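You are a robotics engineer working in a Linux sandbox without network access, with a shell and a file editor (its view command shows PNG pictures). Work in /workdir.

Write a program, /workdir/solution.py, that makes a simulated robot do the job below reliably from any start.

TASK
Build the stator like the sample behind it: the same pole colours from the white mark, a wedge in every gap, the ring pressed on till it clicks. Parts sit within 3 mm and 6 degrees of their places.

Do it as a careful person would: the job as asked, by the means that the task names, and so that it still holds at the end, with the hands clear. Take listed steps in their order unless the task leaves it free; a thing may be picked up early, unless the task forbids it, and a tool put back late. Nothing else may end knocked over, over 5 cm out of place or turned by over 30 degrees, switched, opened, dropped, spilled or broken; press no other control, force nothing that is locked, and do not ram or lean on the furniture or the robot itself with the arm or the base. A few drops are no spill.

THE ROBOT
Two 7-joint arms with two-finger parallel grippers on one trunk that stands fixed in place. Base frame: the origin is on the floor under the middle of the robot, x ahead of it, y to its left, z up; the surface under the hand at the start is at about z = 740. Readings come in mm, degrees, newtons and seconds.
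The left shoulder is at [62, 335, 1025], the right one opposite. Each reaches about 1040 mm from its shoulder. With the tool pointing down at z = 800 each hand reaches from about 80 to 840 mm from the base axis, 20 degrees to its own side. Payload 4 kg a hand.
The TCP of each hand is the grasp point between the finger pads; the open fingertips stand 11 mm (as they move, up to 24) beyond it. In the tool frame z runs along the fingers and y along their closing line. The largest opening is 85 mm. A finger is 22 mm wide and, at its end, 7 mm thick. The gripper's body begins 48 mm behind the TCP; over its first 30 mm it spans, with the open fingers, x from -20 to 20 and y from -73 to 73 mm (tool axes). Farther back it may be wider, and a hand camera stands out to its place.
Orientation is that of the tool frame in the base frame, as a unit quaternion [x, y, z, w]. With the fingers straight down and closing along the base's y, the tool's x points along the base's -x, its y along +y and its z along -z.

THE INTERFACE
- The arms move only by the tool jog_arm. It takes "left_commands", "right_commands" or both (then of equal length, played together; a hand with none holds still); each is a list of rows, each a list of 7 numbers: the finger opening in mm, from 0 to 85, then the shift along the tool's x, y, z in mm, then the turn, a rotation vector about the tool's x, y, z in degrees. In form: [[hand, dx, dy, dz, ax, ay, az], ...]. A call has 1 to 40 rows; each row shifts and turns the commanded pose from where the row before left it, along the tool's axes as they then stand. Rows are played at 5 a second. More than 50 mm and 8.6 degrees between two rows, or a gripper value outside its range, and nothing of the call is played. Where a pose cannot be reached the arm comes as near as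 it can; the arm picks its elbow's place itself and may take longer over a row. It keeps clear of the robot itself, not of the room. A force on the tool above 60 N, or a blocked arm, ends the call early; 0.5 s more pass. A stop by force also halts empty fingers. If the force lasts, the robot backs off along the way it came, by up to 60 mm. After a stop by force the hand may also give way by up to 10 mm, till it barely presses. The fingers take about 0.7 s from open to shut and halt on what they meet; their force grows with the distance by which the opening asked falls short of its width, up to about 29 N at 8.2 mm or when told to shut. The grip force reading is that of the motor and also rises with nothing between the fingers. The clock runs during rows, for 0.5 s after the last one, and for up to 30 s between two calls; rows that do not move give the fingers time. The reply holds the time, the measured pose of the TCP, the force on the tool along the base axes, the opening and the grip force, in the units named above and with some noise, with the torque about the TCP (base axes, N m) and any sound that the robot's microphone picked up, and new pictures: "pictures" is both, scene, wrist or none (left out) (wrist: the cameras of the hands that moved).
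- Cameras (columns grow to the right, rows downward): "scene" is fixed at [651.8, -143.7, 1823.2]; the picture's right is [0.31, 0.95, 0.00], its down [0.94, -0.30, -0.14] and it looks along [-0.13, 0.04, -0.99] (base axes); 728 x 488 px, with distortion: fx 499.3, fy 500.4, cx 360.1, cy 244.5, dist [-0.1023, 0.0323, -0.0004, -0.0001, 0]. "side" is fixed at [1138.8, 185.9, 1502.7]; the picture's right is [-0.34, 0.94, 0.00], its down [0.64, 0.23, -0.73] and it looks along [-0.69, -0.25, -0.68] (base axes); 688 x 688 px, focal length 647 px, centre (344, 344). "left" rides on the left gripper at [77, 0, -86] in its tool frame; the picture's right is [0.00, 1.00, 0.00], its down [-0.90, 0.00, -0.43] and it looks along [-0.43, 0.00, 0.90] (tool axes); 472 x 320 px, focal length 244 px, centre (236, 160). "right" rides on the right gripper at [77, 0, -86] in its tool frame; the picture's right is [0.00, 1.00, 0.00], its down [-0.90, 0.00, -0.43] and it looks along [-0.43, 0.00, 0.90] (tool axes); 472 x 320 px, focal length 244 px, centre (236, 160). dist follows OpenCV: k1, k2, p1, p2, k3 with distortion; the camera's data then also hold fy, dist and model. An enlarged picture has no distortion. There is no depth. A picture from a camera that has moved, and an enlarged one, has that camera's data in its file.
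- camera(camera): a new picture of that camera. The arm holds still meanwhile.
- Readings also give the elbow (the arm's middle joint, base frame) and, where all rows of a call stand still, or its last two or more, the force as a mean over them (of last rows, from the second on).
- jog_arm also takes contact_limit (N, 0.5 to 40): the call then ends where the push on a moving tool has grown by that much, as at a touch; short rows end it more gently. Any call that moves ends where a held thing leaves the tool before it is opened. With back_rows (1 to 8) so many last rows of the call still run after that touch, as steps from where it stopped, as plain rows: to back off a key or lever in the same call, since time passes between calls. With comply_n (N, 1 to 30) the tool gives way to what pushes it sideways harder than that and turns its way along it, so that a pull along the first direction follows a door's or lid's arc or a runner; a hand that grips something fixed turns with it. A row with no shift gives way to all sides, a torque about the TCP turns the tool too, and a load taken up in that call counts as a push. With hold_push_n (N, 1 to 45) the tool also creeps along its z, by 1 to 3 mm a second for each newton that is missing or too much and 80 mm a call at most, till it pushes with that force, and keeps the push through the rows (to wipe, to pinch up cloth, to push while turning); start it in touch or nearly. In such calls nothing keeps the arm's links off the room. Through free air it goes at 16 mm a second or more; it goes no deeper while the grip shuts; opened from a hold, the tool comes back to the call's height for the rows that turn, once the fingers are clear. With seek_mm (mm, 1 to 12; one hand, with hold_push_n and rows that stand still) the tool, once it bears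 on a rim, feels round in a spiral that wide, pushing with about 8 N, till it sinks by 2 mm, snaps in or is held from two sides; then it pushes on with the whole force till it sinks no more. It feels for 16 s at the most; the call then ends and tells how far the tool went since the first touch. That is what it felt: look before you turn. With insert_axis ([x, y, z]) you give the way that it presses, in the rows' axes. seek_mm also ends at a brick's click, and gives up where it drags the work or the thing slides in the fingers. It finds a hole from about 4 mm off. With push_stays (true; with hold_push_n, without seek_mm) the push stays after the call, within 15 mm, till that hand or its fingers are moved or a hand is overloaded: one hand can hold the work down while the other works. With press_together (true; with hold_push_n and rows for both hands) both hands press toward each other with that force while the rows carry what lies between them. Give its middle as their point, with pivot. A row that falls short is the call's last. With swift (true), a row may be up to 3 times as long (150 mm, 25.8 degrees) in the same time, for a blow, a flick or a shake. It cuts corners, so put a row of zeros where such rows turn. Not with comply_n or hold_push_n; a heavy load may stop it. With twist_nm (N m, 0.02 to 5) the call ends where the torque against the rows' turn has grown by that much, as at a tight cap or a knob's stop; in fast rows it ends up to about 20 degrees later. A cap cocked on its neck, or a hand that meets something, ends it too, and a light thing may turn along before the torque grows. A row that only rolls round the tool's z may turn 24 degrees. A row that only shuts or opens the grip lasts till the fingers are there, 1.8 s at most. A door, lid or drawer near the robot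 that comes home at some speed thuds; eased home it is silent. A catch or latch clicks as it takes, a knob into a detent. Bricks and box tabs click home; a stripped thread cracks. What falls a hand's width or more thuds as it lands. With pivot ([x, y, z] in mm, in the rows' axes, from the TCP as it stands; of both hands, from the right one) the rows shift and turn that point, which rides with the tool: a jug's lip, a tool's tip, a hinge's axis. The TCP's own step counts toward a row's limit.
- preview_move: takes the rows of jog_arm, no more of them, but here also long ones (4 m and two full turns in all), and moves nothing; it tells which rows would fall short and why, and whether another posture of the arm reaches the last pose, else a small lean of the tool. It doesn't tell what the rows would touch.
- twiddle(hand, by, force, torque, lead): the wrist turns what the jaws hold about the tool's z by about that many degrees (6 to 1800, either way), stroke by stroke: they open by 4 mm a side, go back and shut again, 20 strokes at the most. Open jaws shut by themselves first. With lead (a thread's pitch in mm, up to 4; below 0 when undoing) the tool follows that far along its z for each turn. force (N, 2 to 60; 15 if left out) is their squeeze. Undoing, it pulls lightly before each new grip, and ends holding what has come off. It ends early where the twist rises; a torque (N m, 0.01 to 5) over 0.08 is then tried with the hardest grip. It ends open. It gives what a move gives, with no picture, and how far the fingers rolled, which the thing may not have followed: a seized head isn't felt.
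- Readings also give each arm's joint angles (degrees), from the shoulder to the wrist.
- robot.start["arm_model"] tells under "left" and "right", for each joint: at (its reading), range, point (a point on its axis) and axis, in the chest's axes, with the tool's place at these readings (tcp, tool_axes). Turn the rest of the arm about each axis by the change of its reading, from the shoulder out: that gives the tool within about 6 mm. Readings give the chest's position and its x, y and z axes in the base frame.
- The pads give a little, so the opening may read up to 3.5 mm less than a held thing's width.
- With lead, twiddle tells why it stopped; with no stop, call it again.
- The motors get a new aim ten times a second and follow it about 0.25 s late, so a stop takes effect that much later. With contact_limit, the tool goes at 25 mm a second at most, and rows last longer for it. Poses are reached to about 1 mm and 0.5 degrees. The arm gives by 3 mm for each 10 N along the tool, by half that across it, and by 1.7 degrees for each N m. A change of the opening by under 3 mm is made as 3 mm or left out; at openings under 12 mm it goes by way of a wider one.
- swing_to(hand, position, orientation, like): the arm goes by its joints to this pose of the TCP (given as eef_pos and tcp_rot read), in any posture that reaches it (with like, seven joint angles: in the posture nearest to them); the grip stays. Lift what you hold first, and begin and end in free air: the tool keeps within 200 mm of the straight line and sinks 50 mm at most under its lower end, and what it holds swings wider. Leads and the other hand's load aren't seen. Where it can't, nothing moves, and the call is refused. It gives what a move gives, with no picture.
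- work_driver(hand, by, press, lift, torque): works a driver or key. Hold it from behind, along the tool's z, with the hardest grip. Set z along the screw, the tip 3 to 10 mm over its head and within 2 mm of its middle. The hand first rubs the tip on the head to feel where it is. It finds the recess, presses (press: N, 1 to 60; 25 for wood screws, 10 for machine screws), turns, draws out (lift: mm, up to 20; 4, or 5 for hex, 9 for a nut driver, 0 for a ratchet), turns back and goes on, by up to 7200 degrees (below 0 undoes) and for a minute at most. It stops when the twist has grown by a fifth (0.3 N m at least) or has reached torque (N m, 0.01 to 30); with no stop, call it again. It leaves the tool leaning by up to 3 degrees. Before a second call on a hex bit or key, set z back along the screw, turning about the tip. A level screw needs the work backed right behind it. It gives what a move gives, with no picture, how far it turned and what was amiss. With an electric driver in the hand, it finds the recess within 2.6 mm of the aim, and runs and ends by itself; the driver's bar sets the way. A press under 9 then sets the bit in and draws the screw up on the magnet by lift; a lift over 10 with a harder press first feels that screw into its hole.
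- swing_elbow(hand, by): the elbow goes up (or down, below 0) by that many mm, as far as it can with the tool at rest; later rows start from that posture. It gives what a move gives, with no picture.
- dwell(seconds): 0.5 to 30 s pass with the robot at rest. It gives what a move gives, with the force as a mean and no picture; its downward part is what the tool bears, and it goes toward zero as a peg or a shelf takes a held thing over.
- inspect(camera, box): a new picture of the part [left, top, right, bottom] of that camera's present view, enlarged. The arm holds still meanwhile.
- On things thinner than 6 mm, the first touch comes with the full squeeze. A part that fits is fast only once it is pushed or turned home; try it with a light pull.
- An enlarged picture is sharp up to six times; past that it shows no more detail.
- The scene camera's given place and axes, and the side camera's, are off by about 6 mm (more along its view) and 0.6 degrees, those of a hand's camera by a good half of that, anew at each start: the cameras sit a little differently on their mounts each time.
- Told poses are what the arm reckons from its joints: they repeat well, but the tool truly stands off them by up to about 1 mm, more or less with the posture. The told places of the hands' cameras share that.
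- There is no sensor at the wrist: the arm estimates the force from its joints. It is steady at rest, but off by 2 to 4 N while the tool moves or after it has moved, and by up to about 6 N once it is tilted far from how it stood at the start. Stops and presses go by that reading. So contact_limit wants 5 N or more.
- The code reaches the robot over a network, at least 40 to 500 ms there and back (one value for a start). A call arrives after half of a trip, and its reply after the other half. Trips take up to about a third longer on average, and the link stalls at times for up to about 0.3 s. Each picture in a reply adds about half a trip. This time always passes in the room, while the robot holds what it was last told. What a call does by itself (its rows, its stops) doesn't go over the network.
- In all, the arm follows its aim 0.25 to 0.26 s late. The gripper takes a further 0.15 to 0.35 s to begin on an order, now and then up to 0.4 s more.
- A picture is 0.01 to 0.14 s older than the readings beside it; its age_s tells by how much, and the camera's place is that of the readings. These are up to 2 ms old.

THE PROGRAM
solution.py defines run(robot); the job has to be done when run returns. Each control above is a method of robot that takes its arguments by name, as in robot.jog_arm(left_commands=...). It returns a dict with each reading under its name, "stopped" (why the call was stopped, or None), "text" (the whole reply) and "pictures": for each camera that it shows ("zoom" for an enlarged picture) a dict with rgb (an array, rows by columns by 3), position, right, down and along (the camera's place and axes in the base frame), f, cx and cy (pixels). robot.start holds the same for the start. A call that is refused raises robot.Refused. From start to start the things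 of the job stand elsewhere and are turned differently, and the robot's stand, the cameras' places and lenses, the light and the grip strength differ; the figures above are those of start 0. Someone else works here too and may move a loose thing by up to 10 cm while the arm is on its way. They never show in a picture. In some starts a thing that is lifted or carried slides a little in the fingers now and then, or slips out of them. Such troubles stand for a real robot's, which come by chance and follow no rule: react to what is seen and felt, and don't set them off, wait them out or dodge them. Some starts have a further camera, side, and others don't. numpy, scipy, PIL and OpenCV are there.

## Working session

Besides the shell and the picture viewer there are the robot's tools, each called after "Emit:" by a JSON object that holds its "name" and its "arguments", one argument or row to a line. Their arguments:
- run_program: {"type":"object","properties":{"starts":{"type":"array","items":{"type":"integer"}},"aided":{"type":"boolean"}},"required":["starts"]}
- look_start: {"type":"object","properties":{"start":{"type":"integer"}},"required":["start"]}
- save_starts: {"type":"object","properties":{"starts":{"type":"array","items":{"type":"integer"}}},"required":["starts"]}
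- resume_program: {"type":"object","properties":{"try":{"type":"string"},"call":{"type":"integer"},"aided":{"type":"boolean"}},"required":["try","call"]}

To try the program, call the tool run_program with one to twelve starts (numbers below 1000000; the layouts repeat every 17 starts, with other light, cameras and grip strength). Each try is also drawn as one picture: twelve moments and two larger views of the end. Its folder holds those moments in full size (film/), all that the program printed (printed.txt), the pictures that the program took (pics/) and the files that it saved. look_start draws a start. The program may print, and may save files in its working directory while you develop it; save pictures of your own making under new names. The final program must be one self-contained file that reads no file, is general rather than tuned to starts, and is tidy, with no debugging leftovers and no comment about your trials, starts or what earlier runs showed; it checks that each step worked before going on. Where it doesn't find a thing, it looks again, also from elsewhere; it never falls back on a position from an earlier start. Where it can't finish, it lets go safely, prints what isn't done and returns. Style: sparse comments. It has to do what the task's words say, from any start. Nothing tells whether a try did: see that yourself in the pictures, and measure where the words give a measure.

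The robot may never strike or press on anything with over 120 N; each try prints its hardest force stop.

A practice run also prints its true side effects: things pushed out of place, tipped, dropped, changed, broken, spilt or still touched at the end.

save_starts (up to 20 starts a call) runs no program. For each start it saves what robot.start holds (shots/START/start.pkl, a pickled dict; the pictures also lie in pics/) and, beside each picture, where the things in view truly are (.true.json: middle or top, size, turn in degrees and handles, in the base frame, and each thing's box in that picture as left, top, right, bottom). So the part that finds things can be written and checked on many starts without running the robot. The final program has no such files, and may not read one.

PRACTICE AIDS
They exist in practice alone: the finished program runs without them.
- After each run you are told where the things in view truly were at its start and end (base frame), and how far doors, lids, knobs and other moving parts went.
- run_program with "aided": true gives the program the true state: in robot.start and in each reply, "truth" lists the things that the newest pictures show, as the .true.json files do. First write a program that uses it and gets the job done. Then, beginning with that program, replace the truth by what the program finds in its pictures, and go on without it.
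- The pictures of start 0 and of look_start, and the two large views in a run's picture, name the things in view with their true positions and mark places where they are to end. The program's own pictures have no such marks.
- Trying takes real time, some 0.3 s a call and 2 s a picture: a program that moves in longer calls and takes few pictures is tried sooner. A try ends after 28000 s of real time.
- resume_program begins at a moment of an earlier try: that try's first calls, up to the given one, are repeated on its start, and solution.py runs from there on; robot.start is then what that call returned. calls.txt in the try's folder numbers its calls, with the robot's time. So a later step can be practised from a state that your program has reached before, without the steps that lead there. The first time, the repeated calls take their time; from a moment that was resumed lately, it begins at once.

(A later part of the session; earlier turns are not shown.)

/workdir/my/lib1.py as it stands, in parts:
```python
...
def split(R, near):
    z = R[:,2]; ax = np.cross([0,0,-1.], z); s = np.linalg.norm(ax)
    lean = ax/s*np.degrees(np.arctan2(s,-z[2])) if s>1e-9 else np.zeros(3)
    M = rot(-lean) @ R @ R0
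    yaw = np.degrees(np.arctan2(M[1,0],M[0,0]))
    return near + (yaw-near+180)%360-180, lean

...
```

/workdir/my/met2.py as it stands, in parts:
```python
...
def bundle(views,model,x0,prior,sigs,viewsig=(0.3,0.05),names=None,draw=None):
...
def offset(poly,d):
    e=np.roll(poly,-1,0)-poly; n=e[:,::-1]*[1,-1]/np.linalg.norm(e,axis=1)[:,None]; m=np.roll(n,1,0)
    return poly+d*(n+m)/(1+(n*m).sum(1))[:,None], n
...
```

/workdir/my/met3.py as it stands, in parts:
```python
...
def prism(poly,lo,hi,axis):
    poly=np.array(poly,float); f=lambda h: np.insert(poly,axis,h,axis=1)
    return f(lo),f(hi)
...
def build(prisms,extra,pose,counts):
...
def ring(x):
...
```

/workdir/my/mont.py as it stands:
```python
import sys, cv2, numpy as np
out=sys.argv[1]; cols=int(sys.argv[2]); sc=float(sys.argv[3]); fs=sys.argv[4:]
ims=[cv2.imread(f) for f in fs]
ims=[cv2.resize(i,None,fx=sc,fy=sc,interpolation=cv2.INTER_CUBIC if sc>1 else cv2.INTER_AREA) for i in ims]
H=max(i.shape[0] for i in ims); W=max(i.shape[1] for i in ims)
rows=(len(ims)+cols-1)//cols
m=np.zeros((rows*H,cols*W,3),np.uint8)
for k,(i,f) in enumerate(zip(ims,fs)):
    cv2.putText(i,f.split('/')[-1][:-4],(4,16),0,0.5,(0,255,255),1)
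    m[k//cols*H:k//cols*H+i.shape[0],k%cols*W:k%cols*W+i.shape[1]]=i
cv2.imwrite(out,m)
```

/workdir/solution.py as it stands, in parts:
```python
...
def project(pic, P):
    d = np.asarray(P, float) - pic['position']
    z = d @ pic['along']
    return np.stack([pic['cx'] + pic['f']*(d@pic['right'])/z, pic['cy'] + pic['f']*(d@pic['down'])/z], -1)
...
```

View /workdir/my/a.png

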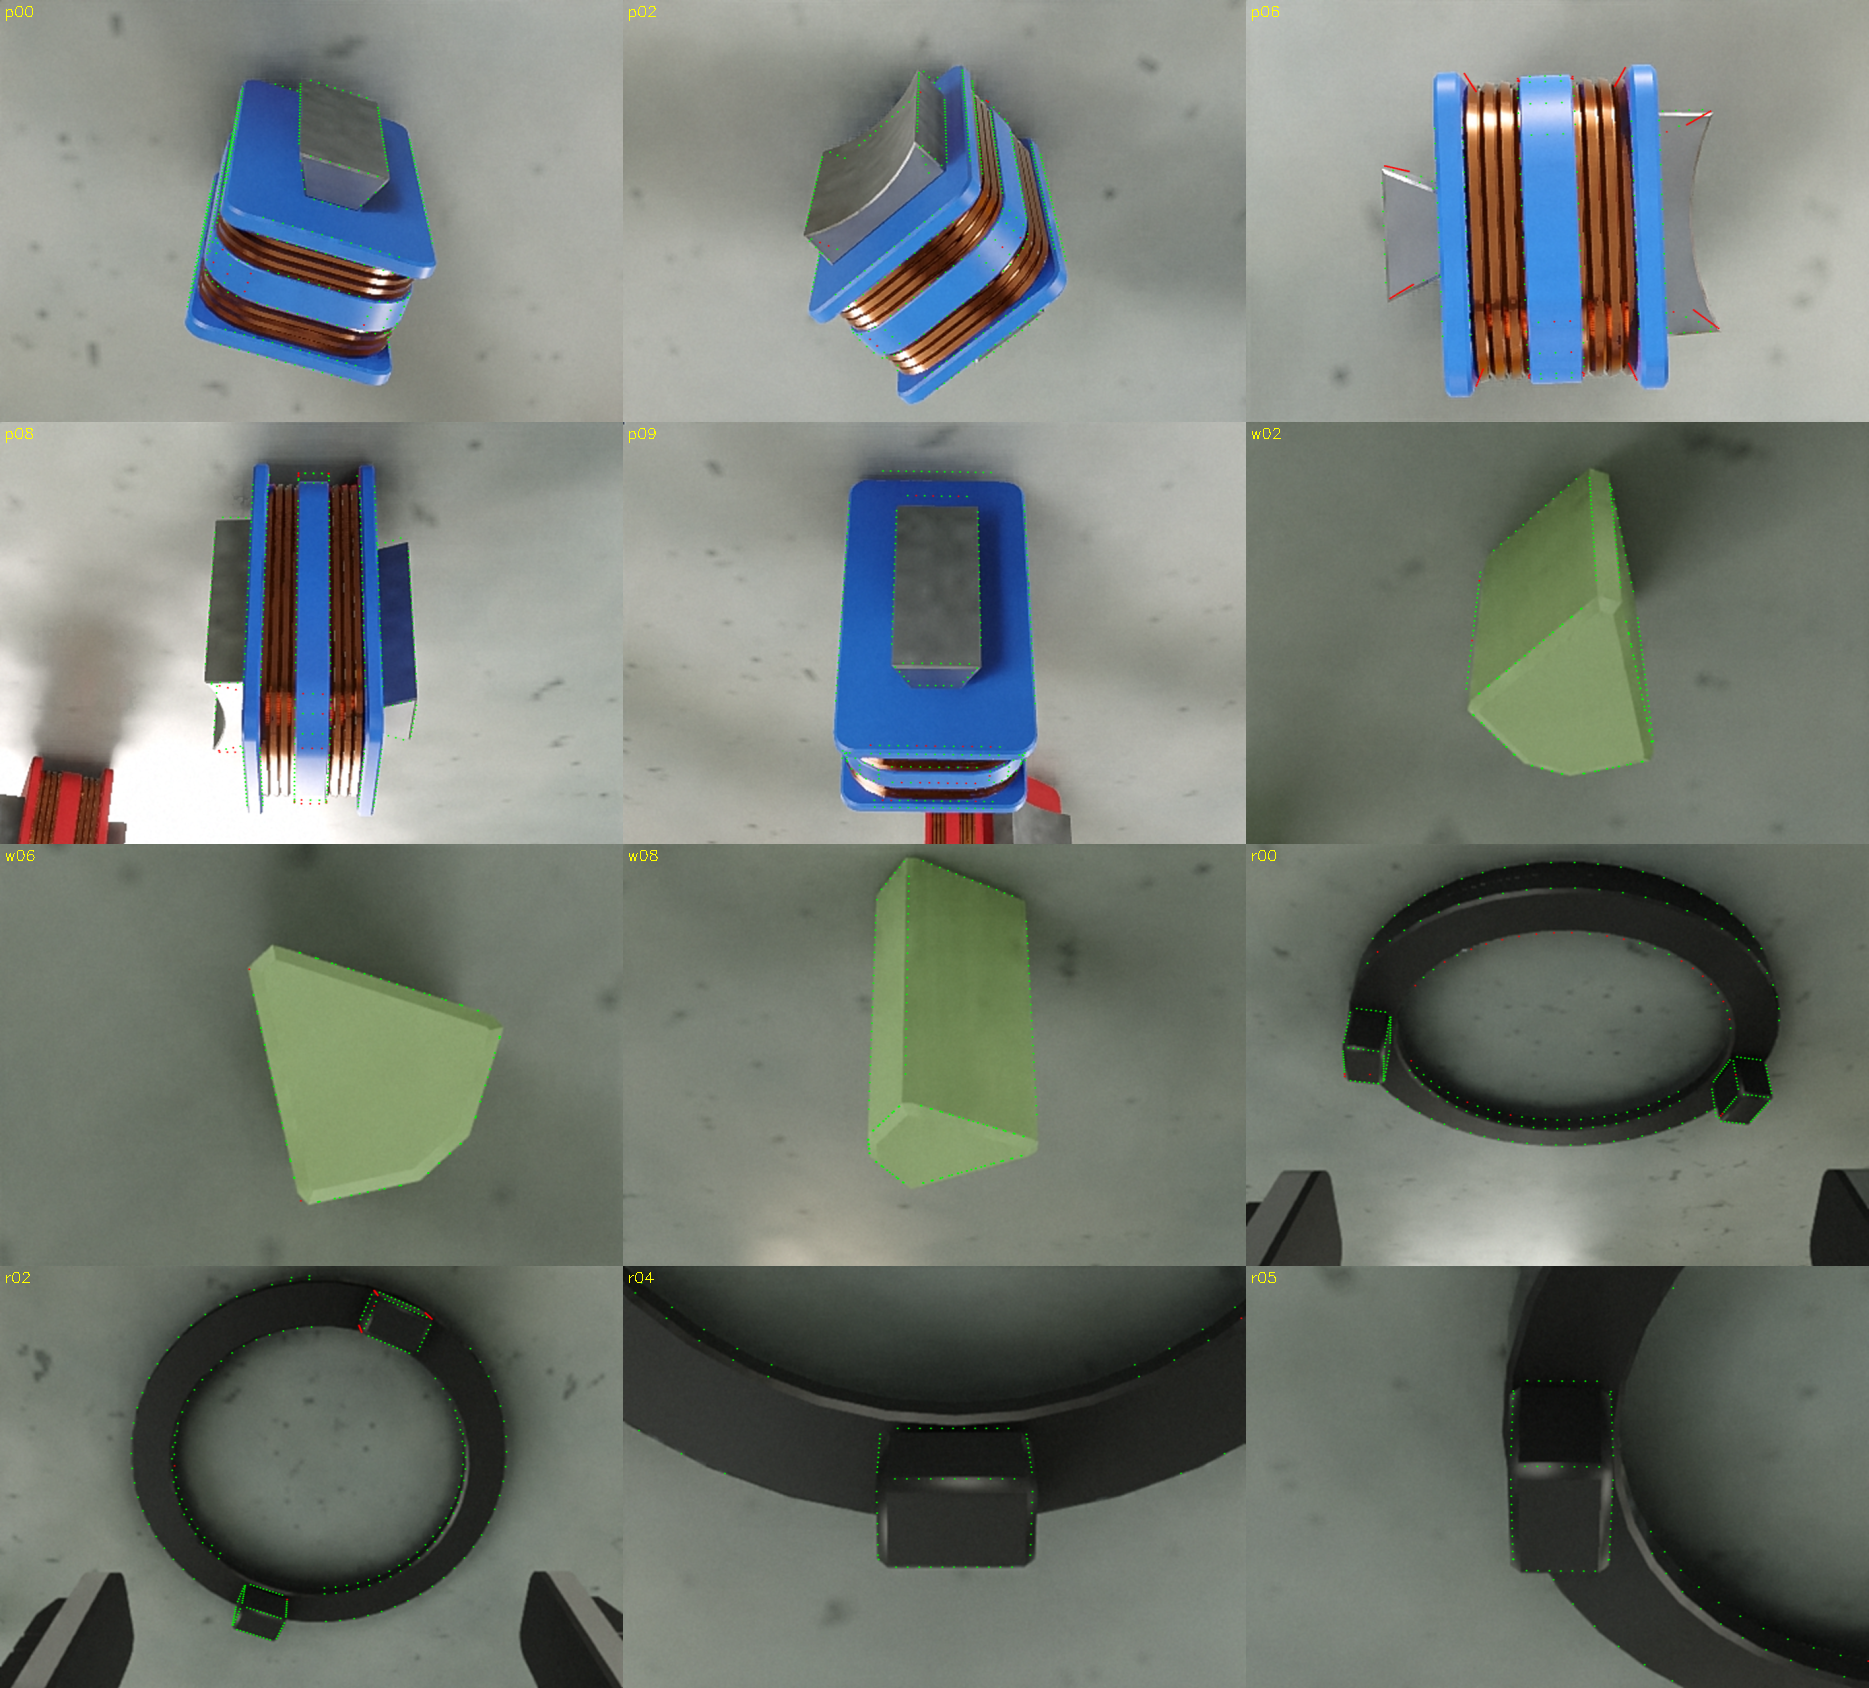

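```bash
cd /workdir; cat > my/met4.py <<'EOF'
import sys; sys.path.insert(0,'my')
from met3 import *
cw=[]
def wedge(x):
    cx,cy,cz,yaw,H,L,hn,xs,hs,hb,ct,zt,cb,zb=x
    poly=np.array([(-L/2,-hn),(xs,-hs),(L/2,-hb),(L/2,hb),(xs,hs),(-L/2,hn)])
    a,b=prism(poly,zb,zt,2); t=np.c_[offset(poly,-ct)[0],np.full(6,H)]; f=np.c_[offset(poly,-cb)[0],np.zeros(6)]
    return build([(a,b),(b,t),(f,a)],[],np.array([cx,cy,cz,yaw]),cw)
np.set_printoptions(linewidth=200)
nm='cx cy cz yaw H W T ft z0 z1 dd h0 h1 sd sh bw bi'.split()
for dz in (2,3.5):
    x=bundle(A[31:41],pole,[-.5,-.5,0,.3,.3,-.3,515,108,740+dz,162.5,66,36,24.5,3,13,53,7.3,4.3,7.9,7.4,13,6.2,.7],[5,5,5,.5,.5,.5,3,3,3,2]+[.01]*13,[2,1.5,1,.7],names=nm)
    x=bundle(A[31:41],pole,x[:23],[5,5,5,.5,.5,.5,3,3,3,2]+[1]*13,[.8,.6,.5,.4,.3,.3],names=nm,draw='p')
nm='cx cy cz yaw H L hn xs hs hb ct zt cb zb'.split()
x=bundle(B[:10],wedge,[-3.13,.16,-.9,.06,.05,.17,496.6,-476.4,740,-137.7,51.5,26.4,1.65,7.2,13.3,3.35,1.2,49.6,1.2,2],[.1,.1,.1,.05,.05,.05,3,3,3,2]+[1]*10,[.7,.5,.4,.3,.3,.25],names=nm,draw='w')
EOF
export OMP_NUM_THREADS=1; python3 my/met4.py | grep -v '^ *\['; python3 my/mont.py my/a.png 3 0.66 my/geo/p{00,08,09}.png my/geo/w{02,06,08}.png
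```

```text
n 3646 mad 0.122 cam [-1.13 -0.18 -0.15  0.46  0.47 -0.29]
{'cx': 514.96, 'cy': 108.12, 'cz': 741.04, 'yaw': 162.4, 'H': 66.0, 'W': 36.0, 'T': 24.5, 'ft': 3.0, 'z0': 13.0, 'z1': 53.0, 'dd': 7.3, 'h0': 4.3, 'h1': 7.9, 'sd': 7.4, 'sh': 13.0, 'bw': 6.2, 'bi': 0.7}
n 3526 mad 0.097 cam [-1.05 -0.75 -0.87  0.32  0.45 -0.35]
{'cx': 514.98, 'cy': 108.18, 'cz': 740.78, 'yaw': 162.48, 'H': 65.8, 'W': 36.01, 'T': 24.71, 'ft': 3.05, 'z0': 13.37, 'z1': 52.8, 'dd': 7.37, 'h0': 4.24, 'h1': 8.01, 'sd': 7.51, 'sh': 13.12, 'bw': 6.28, 'bi': 0.54}
n 3644 mad 0.133 cam [-1.04 -1.33 -0.76  0.11  0.45 -0.33]
{'cx': 514.95, 'cy': 108.14, 'cz': 741.59, 'yaw': 162.48, 'H': 66.0, 'W': 36.0, 'T': 24.5, 'ft': 3.0, 'z0': 13.0, 'z1': 53.0, 'dd': 7.3, 'h0': 4.3, 'h1': 7.9, 'sd': 7.4, 'sh': 13.0, 'bw': 6.2, 'bi': 0.7}
n 3506 mad 0.093 cam [-1.12 -1.95 -3.91 -0.06  0.46 -0.37]
{'cx': 515.0, 'cy': 108.14, 'cz': 741.78, 'yaw': 162.56, 'H': 65.55, 'W': 36.43, 'T': 25.03, 'ft': 3.09, 'z0': 13.52, 'z1': 52.28, 'dd': 7.47, 'h0': 4.19, 'h1': 8.12, 'sd': 7.56, 'sh': 13.26, 'bw': 6.4, 'bi': 0.63}
n 2105 mad 0.028 cam [-3.14  0.17 -0.9   0.06  0.04  0.17]
{'cx': 496.64, 'cy': -476.42, 'cz': 738.78, 'yaw': -137.61, 'H': 51.71, 'L': 26.43, 'hn': 1.64, 'xs': 7.24, 'hs': 13.36, 'hb': 3.29, 'ct': 1.33, 'zt': 50.38, 'cb': 1.2, 'zb': 0.88}
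```

View /workdir/my/a.png

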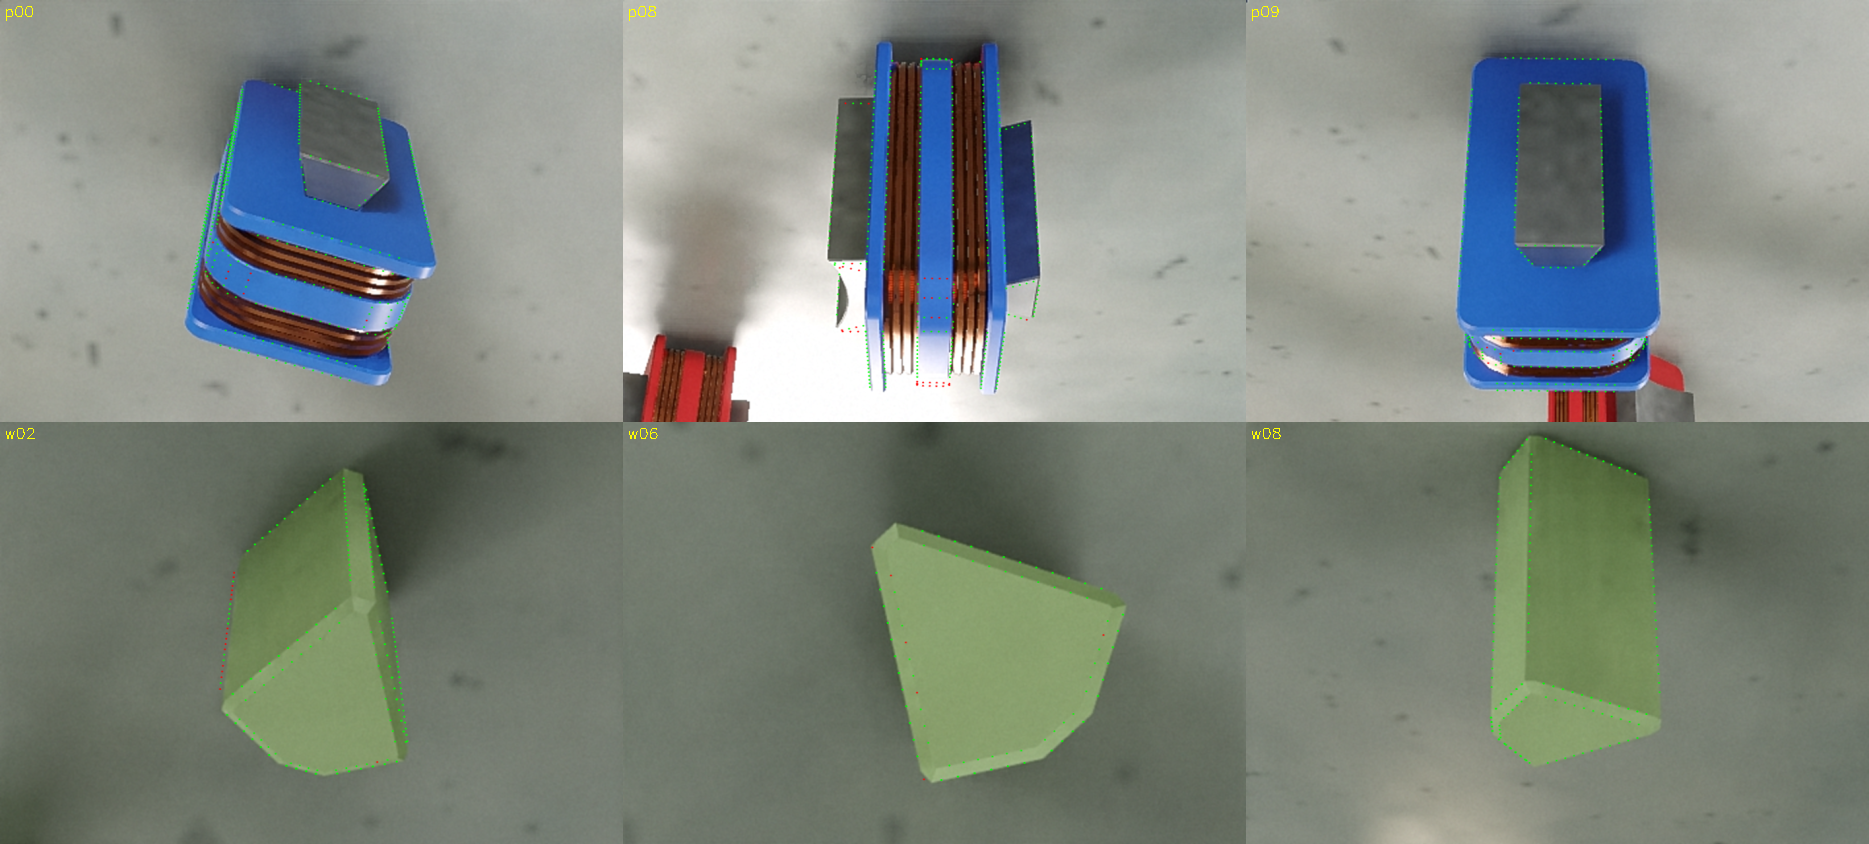

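```bash
cd /workdir; mkdir -p src; cat > src/a_geom.py <<'EOF'
"""Builds a six-pole stator after the sample: poles, wedges, locking ring. Units: mm, degrees, N."""
import cv2
import numpy as np
from scipy.ndimage import gaussian_filter1d
from scipy.spatial import ConvexHull
from scipy.spatial.transform import Rotation

TABLE_Z = 740.0
RIM = 66.0            # top of the housing over the table
POLE_H, POLE_W, POLE_T = 66.0, 36.6, 24.8
CORE_LOW, CORE_TOP = 13.0, 53.0
WEDGE_H, WEDGE_L = 52.0, 26.4
RING_OUT, RING_IN, RING_H, SKIRT = 80.2, 62.8, 12.5, 7.0
TAB_R, TAB_T, TAB_W, TAB_TOP = 71.5, 14.0, 22.0, 30.5
BORE, HOUSING_R = 60.0, 76.2
POLE_R, WEDGE_R = 47.0, 53.6      # seats, from the housing's axis
UP = np.array([0.0, 0.0, 1.0])


class Trouble(Exception):
    """A step did not work out."""


# ---------------------------------------------------------------- frames

def frame(p=(0, 0, 0), turn=(0, 0, 0)):
    T = np.eye(4)
    T[:3, :3] = Rotation.from_rotvec(turn, degrees=True).as_matrix()
    T[:3, 3] = p
    return T


def spin(yaw, p=(0, 0, 0)):
    return frame(p, (0, 0, yaw))


def inv(T):
    return np.linalg.inv(T)


def carry(T, points):
    return np.asarray(points, float) @ T[:3, :3].T + T[:3, 3]


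def shifted(T, by):
    return frame(by) @ T


def raised(T, dz):
    return frame((0, 0, dz)) @ T


def at_height(T, z):
    return raised(T, z - T[2, 3])


def turn_of(T):
    return Rotation.from_matrix(T[:3, :3]).as_rotvec(degrees=True)


def yaw_of(T):
    return np.degrees(np.arctan2(T[1, 0], T[0, 0]))


def tilt_of(T):
    return np.degrees(np.arccos(min(1.0, abs(T[2, 2]))))


def wrap(angle, period=360):
    return (angle + period / 2) % period - period / 2


def unit(v):
    return v / (np.linalg.norm(v, axis=-1, keepdims=True) + 1e-12)


def heading(angle):
    a = np.radians(angle)
    return np.stack([np.cos(a), np.sin(a), 0 * a], -1)


def bearing(v):
    return np.degrees(np.arctan2(v[1], v[0]))


def apart(a, b):
    return np.hypot(a[0] - b[0], a[1] - b[1])


def gap(A, B):
    """Distance and angle between two frames."""
    return np.linalg.norm(A[:3, 3] - B[:3, 3]), np.linalg.norm(turn_of(inv(A) @ B))


# ---------------------------------------------------------------- shapes

def prism(outline, low, high, axis=2):
    return np.vstack([np.insert(np.array(outline, float), axis, h, axis=1) for h in (low, high)])


def block(x, y, z):
    return prism([(x[0], y[0]), (x[1], y[0]), (x[1], y[1]), (x[0], y[1])], *z)


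def rounded(inset, radius):
    w, h = POLE_W / 2 - inset - radius, POLE_H / 2 - inset - radius
    return [heading(90.0 * k + a)[:2] * radius + (sx * w, sy * h + POLE_H / 2)
            for k, (sx, sy) in enumerate([(1, 1), (-1, 1), (-1, -1), (1, -1)]) for a in (0, 45, 90)]


def grown(outline, by):
    edge = unit(np.roll(outline, -1, 0) - outline)
    n = edge[:, ::-1] * (1, -1)
    m = np.roll(n, 1, 0)
    return outline + by * (n + m) / (1 + (n * m).sum(1))[:, None]


def loop(points):
    return list(zip(points, np.roll(points, -1, 0)))


def prism_edges(solid, shortest=0.0):
    low, high = np.split(solid, 2)
    return [e for e in loop(low) + loop(high) + list(zip(low, high)) if np.linalg.norm(e[1] - e[0]) > shortest]


def circle(radius, z, step=5.0):
    return heading(np.arange(0, 360, step)) * radius + (0, 0, z)


class Shape:
    """Convex solids (each coloured or not) and points along the edges that show in a picture."""

    def __init__(self, solids, edges, coloured=None, spacing=2.5):
        self.solids = solids
        self.coloured = coloured or [True] * len(solids)
        self.planes = [np.unique(ConvexHull(s).equations.round(6), axis=0) for s in solids]
        self.corners = np.vstack(solids)
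        points, tangents = [], []
        for a, b in edges:
            n = max(1, int(np.linalg.norm(b - a) / spacing))
            points.append(a + (0.08 + 0.84 * (np.arange(n) + 0.5) / n)[:, None] * (b - a))
            tangents.append(np.tile(unit(b - a), (n, 1)))
        self.points, self.tangents = (np.vstack(points), np.vstack(tangents)) if edges else (None, None)

    def hides(self, T, eye, points, margin=-0.15):
        back = inv(T)
        points, eye = carry(back, points), carry(back, eye)
        hidden = np.zeros(len(points), bool)
        for planes in self.planes:
            start = points @ planes[:, :3].T + planes[:, 3] - margin
            slope = (eye - points) @ planes[:, :3].T + 1e-9
            t = -start / slope
            hidden |= np.where(slope < 0, t, 0).max(1) < np.where(slope > 0, t, 1).min(1)
        return hidden


def pole_shape():
    t = POLE_T / 2
    flanges = [prism(rounded(0.25, 3.5), s * (t - 3), s * t, 0) for s in (1, -1)]
    band = prism(rounded(0.8, 7), -3.1, 3.1, 0)
    coil = prism(rounded(1.8, 6), 3 - t, t - 3, 0)
    tail = prism([(t, -4.25), (t + 7.35, -8), (t + 7.35, 8), (t, 4.25)], CORE_LOW, CORE_TOP)
    shoes = [prism([(-t, 0), (-t, s * 13.1), (-t - 7.4, s * 13.1), (-t - 4.6, s * 5), (-t - 4.3, 0)], CORE_LOW, CORE_TOP)
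             for s in (1, -1)]
    edges = [e for s in flanges + [band] for e in prism_edges(s, 12)] + prism_edges(tail)
    edges += [e for s in shoes for e in prism_edges(s) if min(abs(e[0][1]), abs(e[1][1])) > 13]
    return Shape(flanges + [coil, tail] + shoes, edges, [True] * 3 + [False] * 3)


def wedge_shape():
    h = WEDGE_L / 2
    outline = np.array([(-h, -1.64), (7.24, -13.36), (h, -3.3), (h, 3.3), (7.24, 13.36), (-h, 1.64)])
    body, ends = prism(outline, 1.4, WEDGE_H - 1.4), prism(grown(outline, -1.25), 0, WEDGE_H)
    return Shape([np.vstack([body, ends])], prism_edges(body) + loop(ends[:6]) + loop(ends[6:]), spacing=1.5)


def ring_shape():
    arcs = [np.vstack([heading(np.array([a, a + 15.0])) * r + (0, 0, z)
                       for r, z in [(RING_IN + 0.5, SKIRT), (RING_IN + 0.5, RING_H), (RING_OUT - 1, RING_H),
                                    (RING_OUT, RING_H - 1), (RING_OUT, 0), (HOUSING_R, 0)]])
            for a in range(0, 360, 15)]
    tabs = [block((s * TAB_R - 6.8, s * TAB_R + 6.8), (-10.6, 10.6), (RING_H, TAB_TOP - 0.7)) for s in (1, -1)]
    rims = [(RING_OUT, 0), (RING_OUT, RING_H - 1.1), (RING_IN, RING_H - 0.6), (RING_IN, SKIRT)]
    edges = [e for r, z in rims for e in loop(circle(r, z, 3))]
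    return Shape(arcs + tabs, edges + [e for t in tabs for e in prism_edges(t)[4:]])


def housing_shape():
    """Origin in the middle of its top, x towards a slot."""
    corner = BORE * np.tan(np.pi / 6)
    side = np.array([(BORE, -corner, 0), (BORE, -5.05, 0), (67.25, -8.25, 0), (67.25, 8.25, 0), (BORE, 5.05, 0)])
    bore = np.vstack([carry(spin(60 * k), side) for k in range(6)])[:, :2]
    wall, top = prism(bore, -40, -1.5), prism(grown(bore, 1.35), 0, 0)[:30]
    edges = loop(top) + loop(wall[30:]) + [e for i, e in enumerate(loop(wall[:30])) if i % 5 in (0, 4)]
    edges += [(wall[i], wall[i + 30]) for i in range(30) if i % 5 in (1, 4)]
    edges += loop(circle(HOUSING_R - 1.4, 0, 3)) + loop(circle(HOUSING_R, -1.4, 3))
    solids = []
    for k in range(6):
        for s in (1, -1):
            plan = np.array([(BORE, 5.05), (67.25, 8.25), (67.25, 0), (76, 0), (73.5, 19.7), (65.8, 38), (BORE, corner)])
            for part in (plan[[0, 1, 4, 5, 6]], plan[[1, 2, 3, 4]]):
                solids.append(carry(spin(60 * k), prism(part * (1, s), -40, -1.5)))
    return Shape(solids, edges)


def hand_shape(opening):
    """Fingers and knuckles in the tool frame."""
    w, tip = opening / 2, fingertip(opening)
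    return Shape([block((-x, x), (s * y0, s * y1), z) for s in (1, -1) for x, y0, y1, z in
                  [(11, w, w + 7.5, (tip - 38, tip)), (14, w + 2, w + 22, (-40, tip - 24)), (20, 0, 73, (-80, tip - 48))]], [])


def fingertip(opening):
    """How far the fingertips stand beyond the TCP."""
    return np.interp(opening, [0, 25, 45, 65, 85], [24, 23.3, 21.3, 17.4, 11])


POLE, WEDGE, RING, HOUSING = pole_shape(), wedge_shape(), ring_shape(), housing_shape()
EOF
cat > src/b_vision.py <<'EOF'


# ---------------------------------------------------------------- pictures

class View:
    def __init__(self, picture, mount=np.eye(4)):
        self.rgb = picture['rgb']
        self.f, self.centre = picture['f'], np.array([picture['cx'], picture['cy']])
        u, _, v = np.linalg.svd(np.array([picture['right'], picture['down'], picture['along']]).T)
        self.told = frame(picture['position'])
        self.told[:3, :3] = u @ v
        self.T = self.told @ mount
        self.tone = np.sqrt(self.rgb.astype(np.float32))
        self.screens = []     # (shape, pose) of what may stand in the way

    @property
    def eye(self):
        return self.T[:3, 3]

    def project(self, points):
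        d = (np.asarray(points, float) - self.eye) @ self.T[:3, :3]
        return self.f * d[..., :2] / np.maximum(d[..., 2:], 1) + self.centre

    def scale(self, points):
        return self.f / np.maximum((np.asarray(points, float) - self.eye) @ self.T[:3, 2], 1)

    def ray(self, uv):
        d = (np.asarray(uv, float) - self.centre) / self.f
        return np.concatenate([d, np.ones_like(d[..., :1])], -1) @ self.T[:3, :3].T

    def ground(self, uv, z):
        d = self.ray(uv)
        return self.eye + d * ((z - self.eye[2]) / d[..., 2:])

    def inside(self, uv, margin=3):
        return ((uv > margin) & (uv < np.array(self.rgb.shape[1::-1]) - margin)).all(-1)

    def shows(self, points, screens=()):
        seen = self.inside(self.project(points))
        for shape, T in list(screens) + self.screens:
            seen[seen] = ~shape.hides(T, self.eye, points[seen], 0.5)
        return seen

    def edges(self, points, tangents, spread):
        """For each point, the plane through the eye and the nearest picture edge, and that edge's strength."""
        uv, scale = self.project(points), self.scale(points)
        step = self.project(points + tangents) - uv
        along = unit(step)
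        across = along[:, ::-1] * (1, -1)
        sigma = np.maximum(spread * scale, 0.8)
        reach = int(2.5 * sigma.max() + 3)
        k = np.arange(-reach, reach + 0.1, 0.5)
        strip = uv[:, None] + across[:, None] * k[:, None]
        profile = sum(sample(self.tone, strip + along[:, None] * s, cv2.INTER_CUBIC) for s in (-1.5, 0, 1.5)) / 3
        g = 2 * np.linalg.norm(gaussian_filter1d(profile, 1.2, axis=1, order=1), axis=2)
        peak = (g >= np.roll(g, 1, 1)) & (g > np.roll(g, -1, 1))
        peak[:, :2] = peak[:, -2:] = False
        merit = peak * np.minimum(g, 0.5) * np.exp(-0.5 * (k / sigma[:, None]) ** 2)
        rows, i = np.arange(len(uv)), merit.argmax(1).clip(1, len(k) - 2)
        a, b, c = g[rows, i - 1], g[rows, i], g[rows, i + 1]
        hit = uv + across * (k[i] + (0.25 * (a - c) / (a - 2 * b + c - 1e-9)).clip(-0.5, 0.5))[:, None]
        strength = np.minimum(b * peak[rows, i] / 0.4, 1) * (np.linalg.norm(step, axis=1) > 0.25 * scale)
        return unit(np.cross(self.ray(hit), self.ray(hit + along))), strength


def sample(image, uv, how=cv2.INTER_LINEAR):
    uv = (uv - 0.5).astype(np.float32)
    flat = uv if uv.ndim == 3 else uv[:, None]
    out = cv2.remap(image, flat[..., 0], flat[..., 1], how, borderMode=cv2.BORDER_REPLICATE)
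    return out if uv.ndim == 3 else out[:, 0]


def nudge(x):
    return frame(x[:3], x[3:])


def fit(shape, T, views, loose, spreads, loose_mount=None, screens=()):
    """Moves T, in its own axes and as far as `loose` allows, till the shape's edges lie on those in the views.

    With loose_mount the camera's mounting is solved too. Returns the pose, the share of edges met and the mount."""
    start = T
    prior = np.r_[loose, [1e-6] * 6 if loose_mount is None else loose_mount].astype(float) ** -2
    x = np.zeros(12)
    base = [inv(v.told) @ v.T for v in views]
    for spread in spreads:
        found = []
        for v in views:
            points = carry(T, shape.points)
            seen = v.shows(points, screens)
            seen[seen] = ~shape.hides(T, v.eye, points[seen])
            if seen.sum() < 12:
                return start, 0.0, base[0]
            normals, strength = v.edges(points[seen], shape.tangents[seen] @ T[:3, :3].T, spread)
            found.append((shape.points[seen], normals @ v.T[:3, :3], strength))
        for _ in range(3):
            rows, errors, strengths = [], [], []
            for v, (local, normals, strength) in zip(views, found):
                to_eye = inv(v.T) @ T
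                seen, own = carry(to_eye, local), normals @ to_eye[:3, :3]
                errors.append((normals * seen).sum(1))
                rows.append(np.hstack([own, np.radians(np.cross(local, own)), -normals, -np.radians(np.cross(seen, normals))]))
                strengths.append(strength)
            J, r, s = np.vstack(rows), np.concatenate(errors), np.concatenate(strengths)
            w = s / (1 + (2 * r / spread) ** 2) / (1.5 * spread + 0.5) ** 2
            x -= np.linalg.solve(J.T @ (J * w[:, None]) + np.diag(prior), J.T @ (w * r) + prior * x)
            T = start @ nudge(x[:6])
            for v, mount in zip(views, base):
                v.T = v.told @ mount @ nudge(x[6:])
    return T, float(np.mean(s * (abs(r) < max(0.45, spreads[-1])))), base[0] @ nudge(x[6:])
EOF
cat > src/c_arm.py <<'EOF'


# ---------------------------------------------------------------- arms

FLIP = np.diag([-1.0, 1.0, -1.0, 1.0])
LENS = frame((77, 0, -86), (0, -25.5, 0)) @ spin(90)      # hand camera in the tool frame
WRIST, REACH = 309.5, 727.0


def tool(p, yaw, pitch=0.0):
    """Tool pointing down; at yaw 0 its camera is on the robot's side, and pitch swings the camera up."""
    return spin(yaw, p) @ FLIP @ frame(turn=(0, pitch, 0))


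def yaw_and_lean(T):
    axis = np.cross(-UP, T[:3, 2])
    lean = unit(axis) * np.degrees(np.arctan2(np.linalg.norm(axis), -T[2, 2]))
    return yaw_of(frame(turn=-lean) @ T @ FLIP), lean


class Arm:
    def __init__(self, robot, side):
        self.robot, self.side = robot, side
        self.sign = 1 if side == 'left' else -1
        self.shoulder = np.array(robot.start['chest position']) + robot.start['arm_model'][side]['point'][1]
        self.mount = np.eye(4)
        self.opening = 85.0
        self.yaw = 0.0
        self.read(robot.start)
        self.aim = self.pose

    def read(self, reply):
        self.reply = reply
        self.pose = frame(reply[self.side + '_eef_pos'], Rotation.from_quat(reply[self.side + '_tcp_rot']).as_rotvec(degrees=True))
        self.force = np.array(reply[self.side + '_contact_force'])
        self.width = reply[self.side + '_grip_width']

    def wound(self, T):
        """The tool's yaw within the wrist's range."""
        return self.sign * 150 + wrap(yaw_and_lean(T)[0] - self.sign * 150)

    def rows(self, targets, step, turn):
        rows, here, yaw = [], self.aim, self.yaw
        for target in targets:
            lean, end_lean, end_yaw = yaw_and_lean(here)[1], yaw_and_lean(target)[1], self.wound(target)
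            p, way = here[:3, 3], target[:3, 3] - here[:3, 3]
            angle = np.hypot(end_yaw - yaw, np.linalg.norm(end_lean - lean))
            n = int(np.ceil(max(np.linalg.norm(way) / step, angle / turn, 1e-6)))
            for t in np.arange(1, n + 1) / n:
                y = yaw + t * (end_yaw - yaw)
                there = frame(p + t * way, lean + t * (end_lean - lean)) @ spin(y) @ FLIP
                change = inv(here) @ there
                rows.append(([self.opening, *change[:3, 3], *turn_of(change)], there, y))
                here = there
            yaw = end_yaw
        return rows

    def jog(self, rows, **options):
        self.read(self.robot.jog_arm(**{self.side + '_commands': [[float(v) for v in r] for r in rows]}, **options))
        return not self.reply['stopped'] and 'short by' not in self.reply['text']

    def still(self, n):
        return [[self.opening] + [0] * 6] * n

    def move(self, *targets, opening=None, step=45.0, turn=7.5, rest=0, **options):
        """Goes through the targets; False if the arm stopped or fell short on the way."""
        if opening is not None:
            self.opening = opening
        plan = self.rows(targets, step, turn)
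        for first in range(0, len(plan), 36):
            part = plan[first:first + 36]
            last = first + 36 >= len(plan)
            if not self.jog([row for row, _, _ in part] + self.still(rest * last), **options):
                near = min(part, key=lambda r: sum(gap(r[1], self.pose)))[2]
                self.aim, self.yaw = self.pose, near + wrap(yaw_and_lean(self.pose)[0] - near)
                return False
            _, self.aim, self.yaw = part[-1]
        return True

    def grip(self, opening, rest=2):
        self.opening = opening
        self.jog(self.still(rest))
        return self.width

    def look(self, points=None, margin=0.0):
        """A picture of the hand camera, enlarged to the given points."""
        if points is None:
            picture = self.robot.camera(camera=self.side)['pictures'][self.side]
        else:
            wide = View(self.robot.start['pictures'][self.side])
            wide.T = self.pose @ LENS @ self.mount
            picture = zoom(self.robot, self.side, wide, points, margin)
        view = View(picture, self.mount)
        view.screens = [(hand_shape(self.width), self.pose)]
        return view


def zoom(robot, camera, wide, points, margin):
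    uv, size = wide.project(points), np.array(wide.rgb.shape[1::-1])
    pad = margin * wide.scale(points).max()
    low, high = (uv.min(0) - pad).clip(0, size), (uv.max(0) + pad).clip(0, size)
    half = size / 2 * np.clip(((high - low) / size).max(), 1 / 6, 1)
    middle = ((low + high) / 2).clip(half, size - half)
    box = [int(round(v)) for v in (*(middle - half), *(middle + half))]
    return robot.inspect(camera=camera, box=box)['pictures']['zoom']
EOF
cat > src/dbg.py <<'EOF'


DBG = [0]
def draw(view, items, name):
    im = cv2.resize(view.rgb[:, :, ::-1], None, fx=2, fy=2, interpolation=cv2.INTER_CUBIC)
    for shape, T in items:
        P = carry(T, shape.points)
        seen = view.shows(P, [i for i in items if i[1] is not T]) & ~shape.hides(T, view.eye, P)
        for u in view.project(P[seen]) * 2 - .5:
            cv2.circle(im, tuple((u * 8).astype(int).tolist()), 7, (255, 0, 255) if shape is WEDGE else (0, 255, 0), -1, cv2.LINE_AA, 3)
    DBG[0] += 1
    cv2.imwrite(f'd{DBG[0]:03d}_{name}.png', im)
def show(T): return np.r_[T[:3, 3], turn_of(T)].round(2).tolist()
def said(A): return [l for l in A.reply['text'].split('\n') if not any(k in l for k in ('eef_pos','tcp_rot','contact_force','moment','grip_','joint ang','elbow','chest','time_s','allow a turn'))]
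EOF
cat > src/exp1.py <<'EOF'


def run(robot):
    L, R = Arm(robot, 'left'), Arm(robot, 'right')
    L.move(tool((230, 600, 1000), 60))
    R.mount = nudge([-3.13, .16, -.94, .06, .05, .17])
    H = spin(-0.03, (555.46, -170.3, 805.6))
    P = spin(60, (507, -13, 740))
    G = tool((0, 0, 66 - 11 + 23.3), -90)     # tool in the part's frame
    R.move(raised(P @ G, 50), opening=45, rest=2)
    v = R.look(carry(P, POLE.corners), 15)
    P, q, _ = fit(POLE, P, [v], [3, 3, 1, .1, .1, 3], [2, 1.5, 1, .6, .4]); print('table', show(P), q); draw(v, [(POLE, P)], 'table')
    R.move(P @ G, step=15, rest=2); print('at', show(inv(P @ G) @ R.pose))
    print(R.grip(0, 4), R.reply['right_grip_force'], R.force)
    R.move(raised(R.aim, 85), step=20, rest=3); print(R.width, R.force, said(R))
    seat = H @ spin(0) @ frame((POLE_R, 0, -CORE_TOP))
    hold = inv(G)
    def measure(tag):
        nonlocal hold
        v = R.look(carry(R.pose @ hold, POLE.corners), 25)
        p, q, _ = fit(POLE, R.pose @ hold, [v], [1, 2, 2, 2, 1, 1], [1.5, 1, .6, .4, .3]); 
        h, qh, _ = fit(HOUSING, H, [v], [1, 1, 1, .1, .1, .3], [1, .6, .4, .3], screens=[(POLE, p)])
        hold = inv(R.pose) @ p
        print(tag, 'hold', show(G @ hold), round(q, 2), 'H', show(inv(H) @ h), round(qh, 2), 'pole in seat', show(inv(seat) @ p), 'F', R.force, R.width)
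        draw(v, [(POLE, p), (HOUSING, h)], tag)
    def goto(dx, dy, dz, **kw):
        want = seat @ frame((dx, dy, dz)) @ inv(hold)
        ok = R.move(R.aim @ inv(R.pose) @ want if gap(R.pose, want)[0] < 70 else want, **kw)
        print('   goto', dx, dy, dz, ok, show(inv(seat) @ R.pose @ hold), R.force, R.reply['stopped'], said(R))
    goto(0, 0, 75, rest=2); measure('hover')
    goto(0, 0, 58, rest=2, step=10); measure('hover')
    goto(0, 0, 58, rest=2); goto(0, 0, 58, rest=2)
    goto(-1.5, 0, 44, rest=2, step=3, contact_limit=6); measure('in')
    for dx, dy in [(0, 0), (0, 0.7), (0, 1.4), (0, 2.1), (0, 2.8), (-1, 0), (-2, 0), (-3, 0)]:
        goto(dx, dy, 44, rest=2, step=3)
        goto(dx, dy, 30, rest=2, step=2, contact_limit=8)
        R.move(raised(R.aim, 44 - (inv(seat) @ R.pose @ hold)[2, 3]), step=3, rest=1)
        measure('try')
    goto(0, 0, 44, rest=2, step=3)
    goto(0, 0, -4, rest=2, step=4, contact_limit=8); measure('down')
    print(R.grip(36, 3), R.force)
    R.move(raised(R.aim, 40), step=15, rest=2)
    v = R.look(carry(seat, POLE.corners), 25)
    p, q, _ = fit(POLE, seat, [v], [1, 2, 2, 2, 1, 1], [1.5, 1, .6, .4, .3], screens=[(HOUSING, H)]); print('seated', show(inv(seat) @ p), q)
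    draw(v, [(POLE, p), (HOUSING, H)], 'seated')
EOF
cat src/{a_geom,b_vision,c_arm,dbg,exp1}.py > solution.py; python3 -c "
from solution import *
print(LENS.round(3)); print(len(POLE.points),len(WEDGE.points),len(RING.points),len(HOUSING.points))"
```

```text
[[  0.     -0.903  -0.431  77.   ]
 [  1.      0.      0.      0.   ]
 [  0.     -0.431   0.903 -86.   ]
 [  0.      0.      0.      1.   ]]
550 380 580 972
```

Emit:
{"name": "run_program", "arguments": {
  "starts": [0],
  "aided": true
}}

```text
start 0: the program ran to its end; ended at 82 s after 52 calls; force stops 0; side effects: none; picture: runs/005_start0/film.png
truly, at the start (base frame, mm): red pole middle [645.0, 89.0, 773.0], turned -60.0 degrees; coil wedge middle [383.0, -382.0, 766.0], turned -93.0 degrees; yellow pole middle [415.0, -97.0, 773.0], turned -172.0 degrees; coil wedge middle [414.0, -307.0, 766.0], turned -86.0 degrees; blue pole middle [412.0, 75.0, 773.0], turned 157.0 degrees; coil wedge middle [396.0, -506.0, 766.0], turned 164.0 degrees; red pole middle [628.0, 213.0, 773.0], turned 143.0 degrees; coil wedge middle [428.0, -370.0, 766.0], turned -9.0 degrees; yellow pole middle [507.0, -13.0, 773.0], turned 60.0 degrees; coil wedge middle [500.0, -286.0, 766.0], turned 76.0 degrees; blue pole middle [514.0, 109.0, 773.0], turned 163.0 degrees; coil wedge middle [496.0, -476.0, 766.0], turned -138.0 degrees; locking ring middle [693.0, -388.0, 756.0], turned -112.0 degrees
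truly, at the end (base frame, mm): red pole middle [645.0, 89.0, 773.0], turned -60.0 degrees; coil wedge middle [383.0, -382.0, 766.0], turned -93.0 degrees; yellow pole middle [415.0, -97.0, 773.0], turned -172.0 degrees; coil wedge middle [414.0, -307.0, 766.0], turned -86.0 degrees; blue pole middle [412.0, 75.0, 773.0], turned 157.0 degrees; coil wedge middle [396.0, -506.0, 766.0], turned 164.0 degrees; red pole middle [628.0, 213.0, 773.0], turned 143.0 degrees; coil wedge middle [428.0, -370.0, 766.0], turned -9.0 degrees; yellow pole middle [603.0, -170.0, 787.0], turned 0.0 degrees; coil wedge middle [500.0, -286.0, 766.0], turned 76.0 degrees; blue pole middle [514.0, 109.0, 773.0], turned 163.0 degrees; coil wedge middle [496.0, -476.0, 766.0], turned -138.0 degrees; locking ring middle [693.0, -388.0, 756.0], turned -112.0 degrees; sample stator middle [784.0, -87.0, 815.0], turned -88.0 degrees
ft_mean force: [0.76, 0.19, 0.17]', 'right_mean force: [0.8, -0.21, -3.52]']
   goto -1 0 30 True [-0.59, 1.06, 29.66, 0.38, 0.12, 0.2] [ 2.5  0.2 -0.5] None ['left_mean force: [0.76, 0.19, 0.16]', 'right_mean force: [2.57, 0.21, -0.51]']
try hold [0.86, 0.86, 1.12, -0.63, -0.26, -0.37] 0.86 H [0.11, 0.02, -0.07, 0.0, -0.01, -0.02] 0.91 pole in seat [-0.96, -0.42, 44.04, 0.18, 0.23, 0.06] F [ 0.9 -1.2 -2.3] 25.2
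   goto -2 0 44 True [-2.0, -0.05, 44.14, 0.01, -0.25, -0.5] [-0.5 -2.4 -1.8] None ['left_mean force: [0.76, 0.21, 0.11]', 'right_mean force: [-0.27, -1.99, -2.13]']
   goto -2 0 30 True [-0.43, 1.38, 30.54, 0.18, -0.1, 0.14] [ 2.7 -0.8  0.1] None ['left_mean force: [0.79, 0.24, 0.1]', 'right_mean force: [2.79, -0.82, -0.02]']
try hold [0.65, 1.06, 1.14, -0.56, -0.39, -0.29] 0.88 H [-0.07, 0.09, -0.04, 0.0, -0.0, -0.02] 0.9 pole in seat [-2.28, 0.24, 42.55, -0.07, 0.09, 0.14] F [ 0.2 -0.7 -1.9] 25.2
   goto -3 0 44 True [-2.68, 0.26, 43.75, 0.09, 0.09, 0.14] [-0.3 -2.  -2.3] None ['left_mean force: [0.53, 0.2, -0.02]', 'right_mean force: [-0.55, -1.68, -2.3]']
   goto -3 0 30 False [-1.52, 1.31, 40.57, 0.5, -0.47, 0.22] [ 0.4  0.6 -1.1] stopped in row 6 (right hand): the force on the tool changed by as much as was asked; the commanded pose now lies on the row's line, as far along as the tool got ["stopped in row 6 (right hand): the force on the tool changed by as much as was asked; the commanded pose now lies on the row's line, as far along as the tool got"]
try hold [-0.06, 1.1, 1.22, -0.22, -0.63, -0.17] 0.89 H [-0.04, 0.27, 0.01, 0.0, -0.01, -0.03] 0.91 pole in seat [-2.46, 0.51, 43.54, 0.51, -0.38, 0.26] F [ 1.3 -0.5 -0.5] 25.2
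   goto 0 0 44 True [-1.19, -0.17, 44.22, -0.22, 0.02, -0.14] [ 0.5 -0.9 -2.5] None ['left_mean force: [0.49, 0.08, -0.08]', 'right_mean force: [0.94, -0.86, -2.32]']
   goto 0 0 -4 False [-0.89, 1.46, 3.03, 0.1, 0.02, -0.06] [-0.9 -0.4 -1.7] stopped in row 14 (right hand): the force on the tool changed by as much as was asked; the commanded pose now lies on the row's line, as far along as the tool got ["stopped in row 14 (right hand): the force on the tool changed by as much as was asked; the commanded pose now lies on the row's line, as far along as the tool got"]
down hold [0.24, 0.17, 1.06, 0.39, 0.03, -0.15] 0.76 H [0.1, 0.31, 0.23, 0.01, 0.0, -0.04] 0.82 pole in seat [-0.6, 0.53, 2.87, 0.71, 0.68, -0.04] F [-0.9 -0.4 -1.7] 25.2
35.7 [ 1.3 -0.7  1.2]
seated [0.01, 0.44, 0.79, -0.43, -0.05, -0.07] 0.9313482046127319
```

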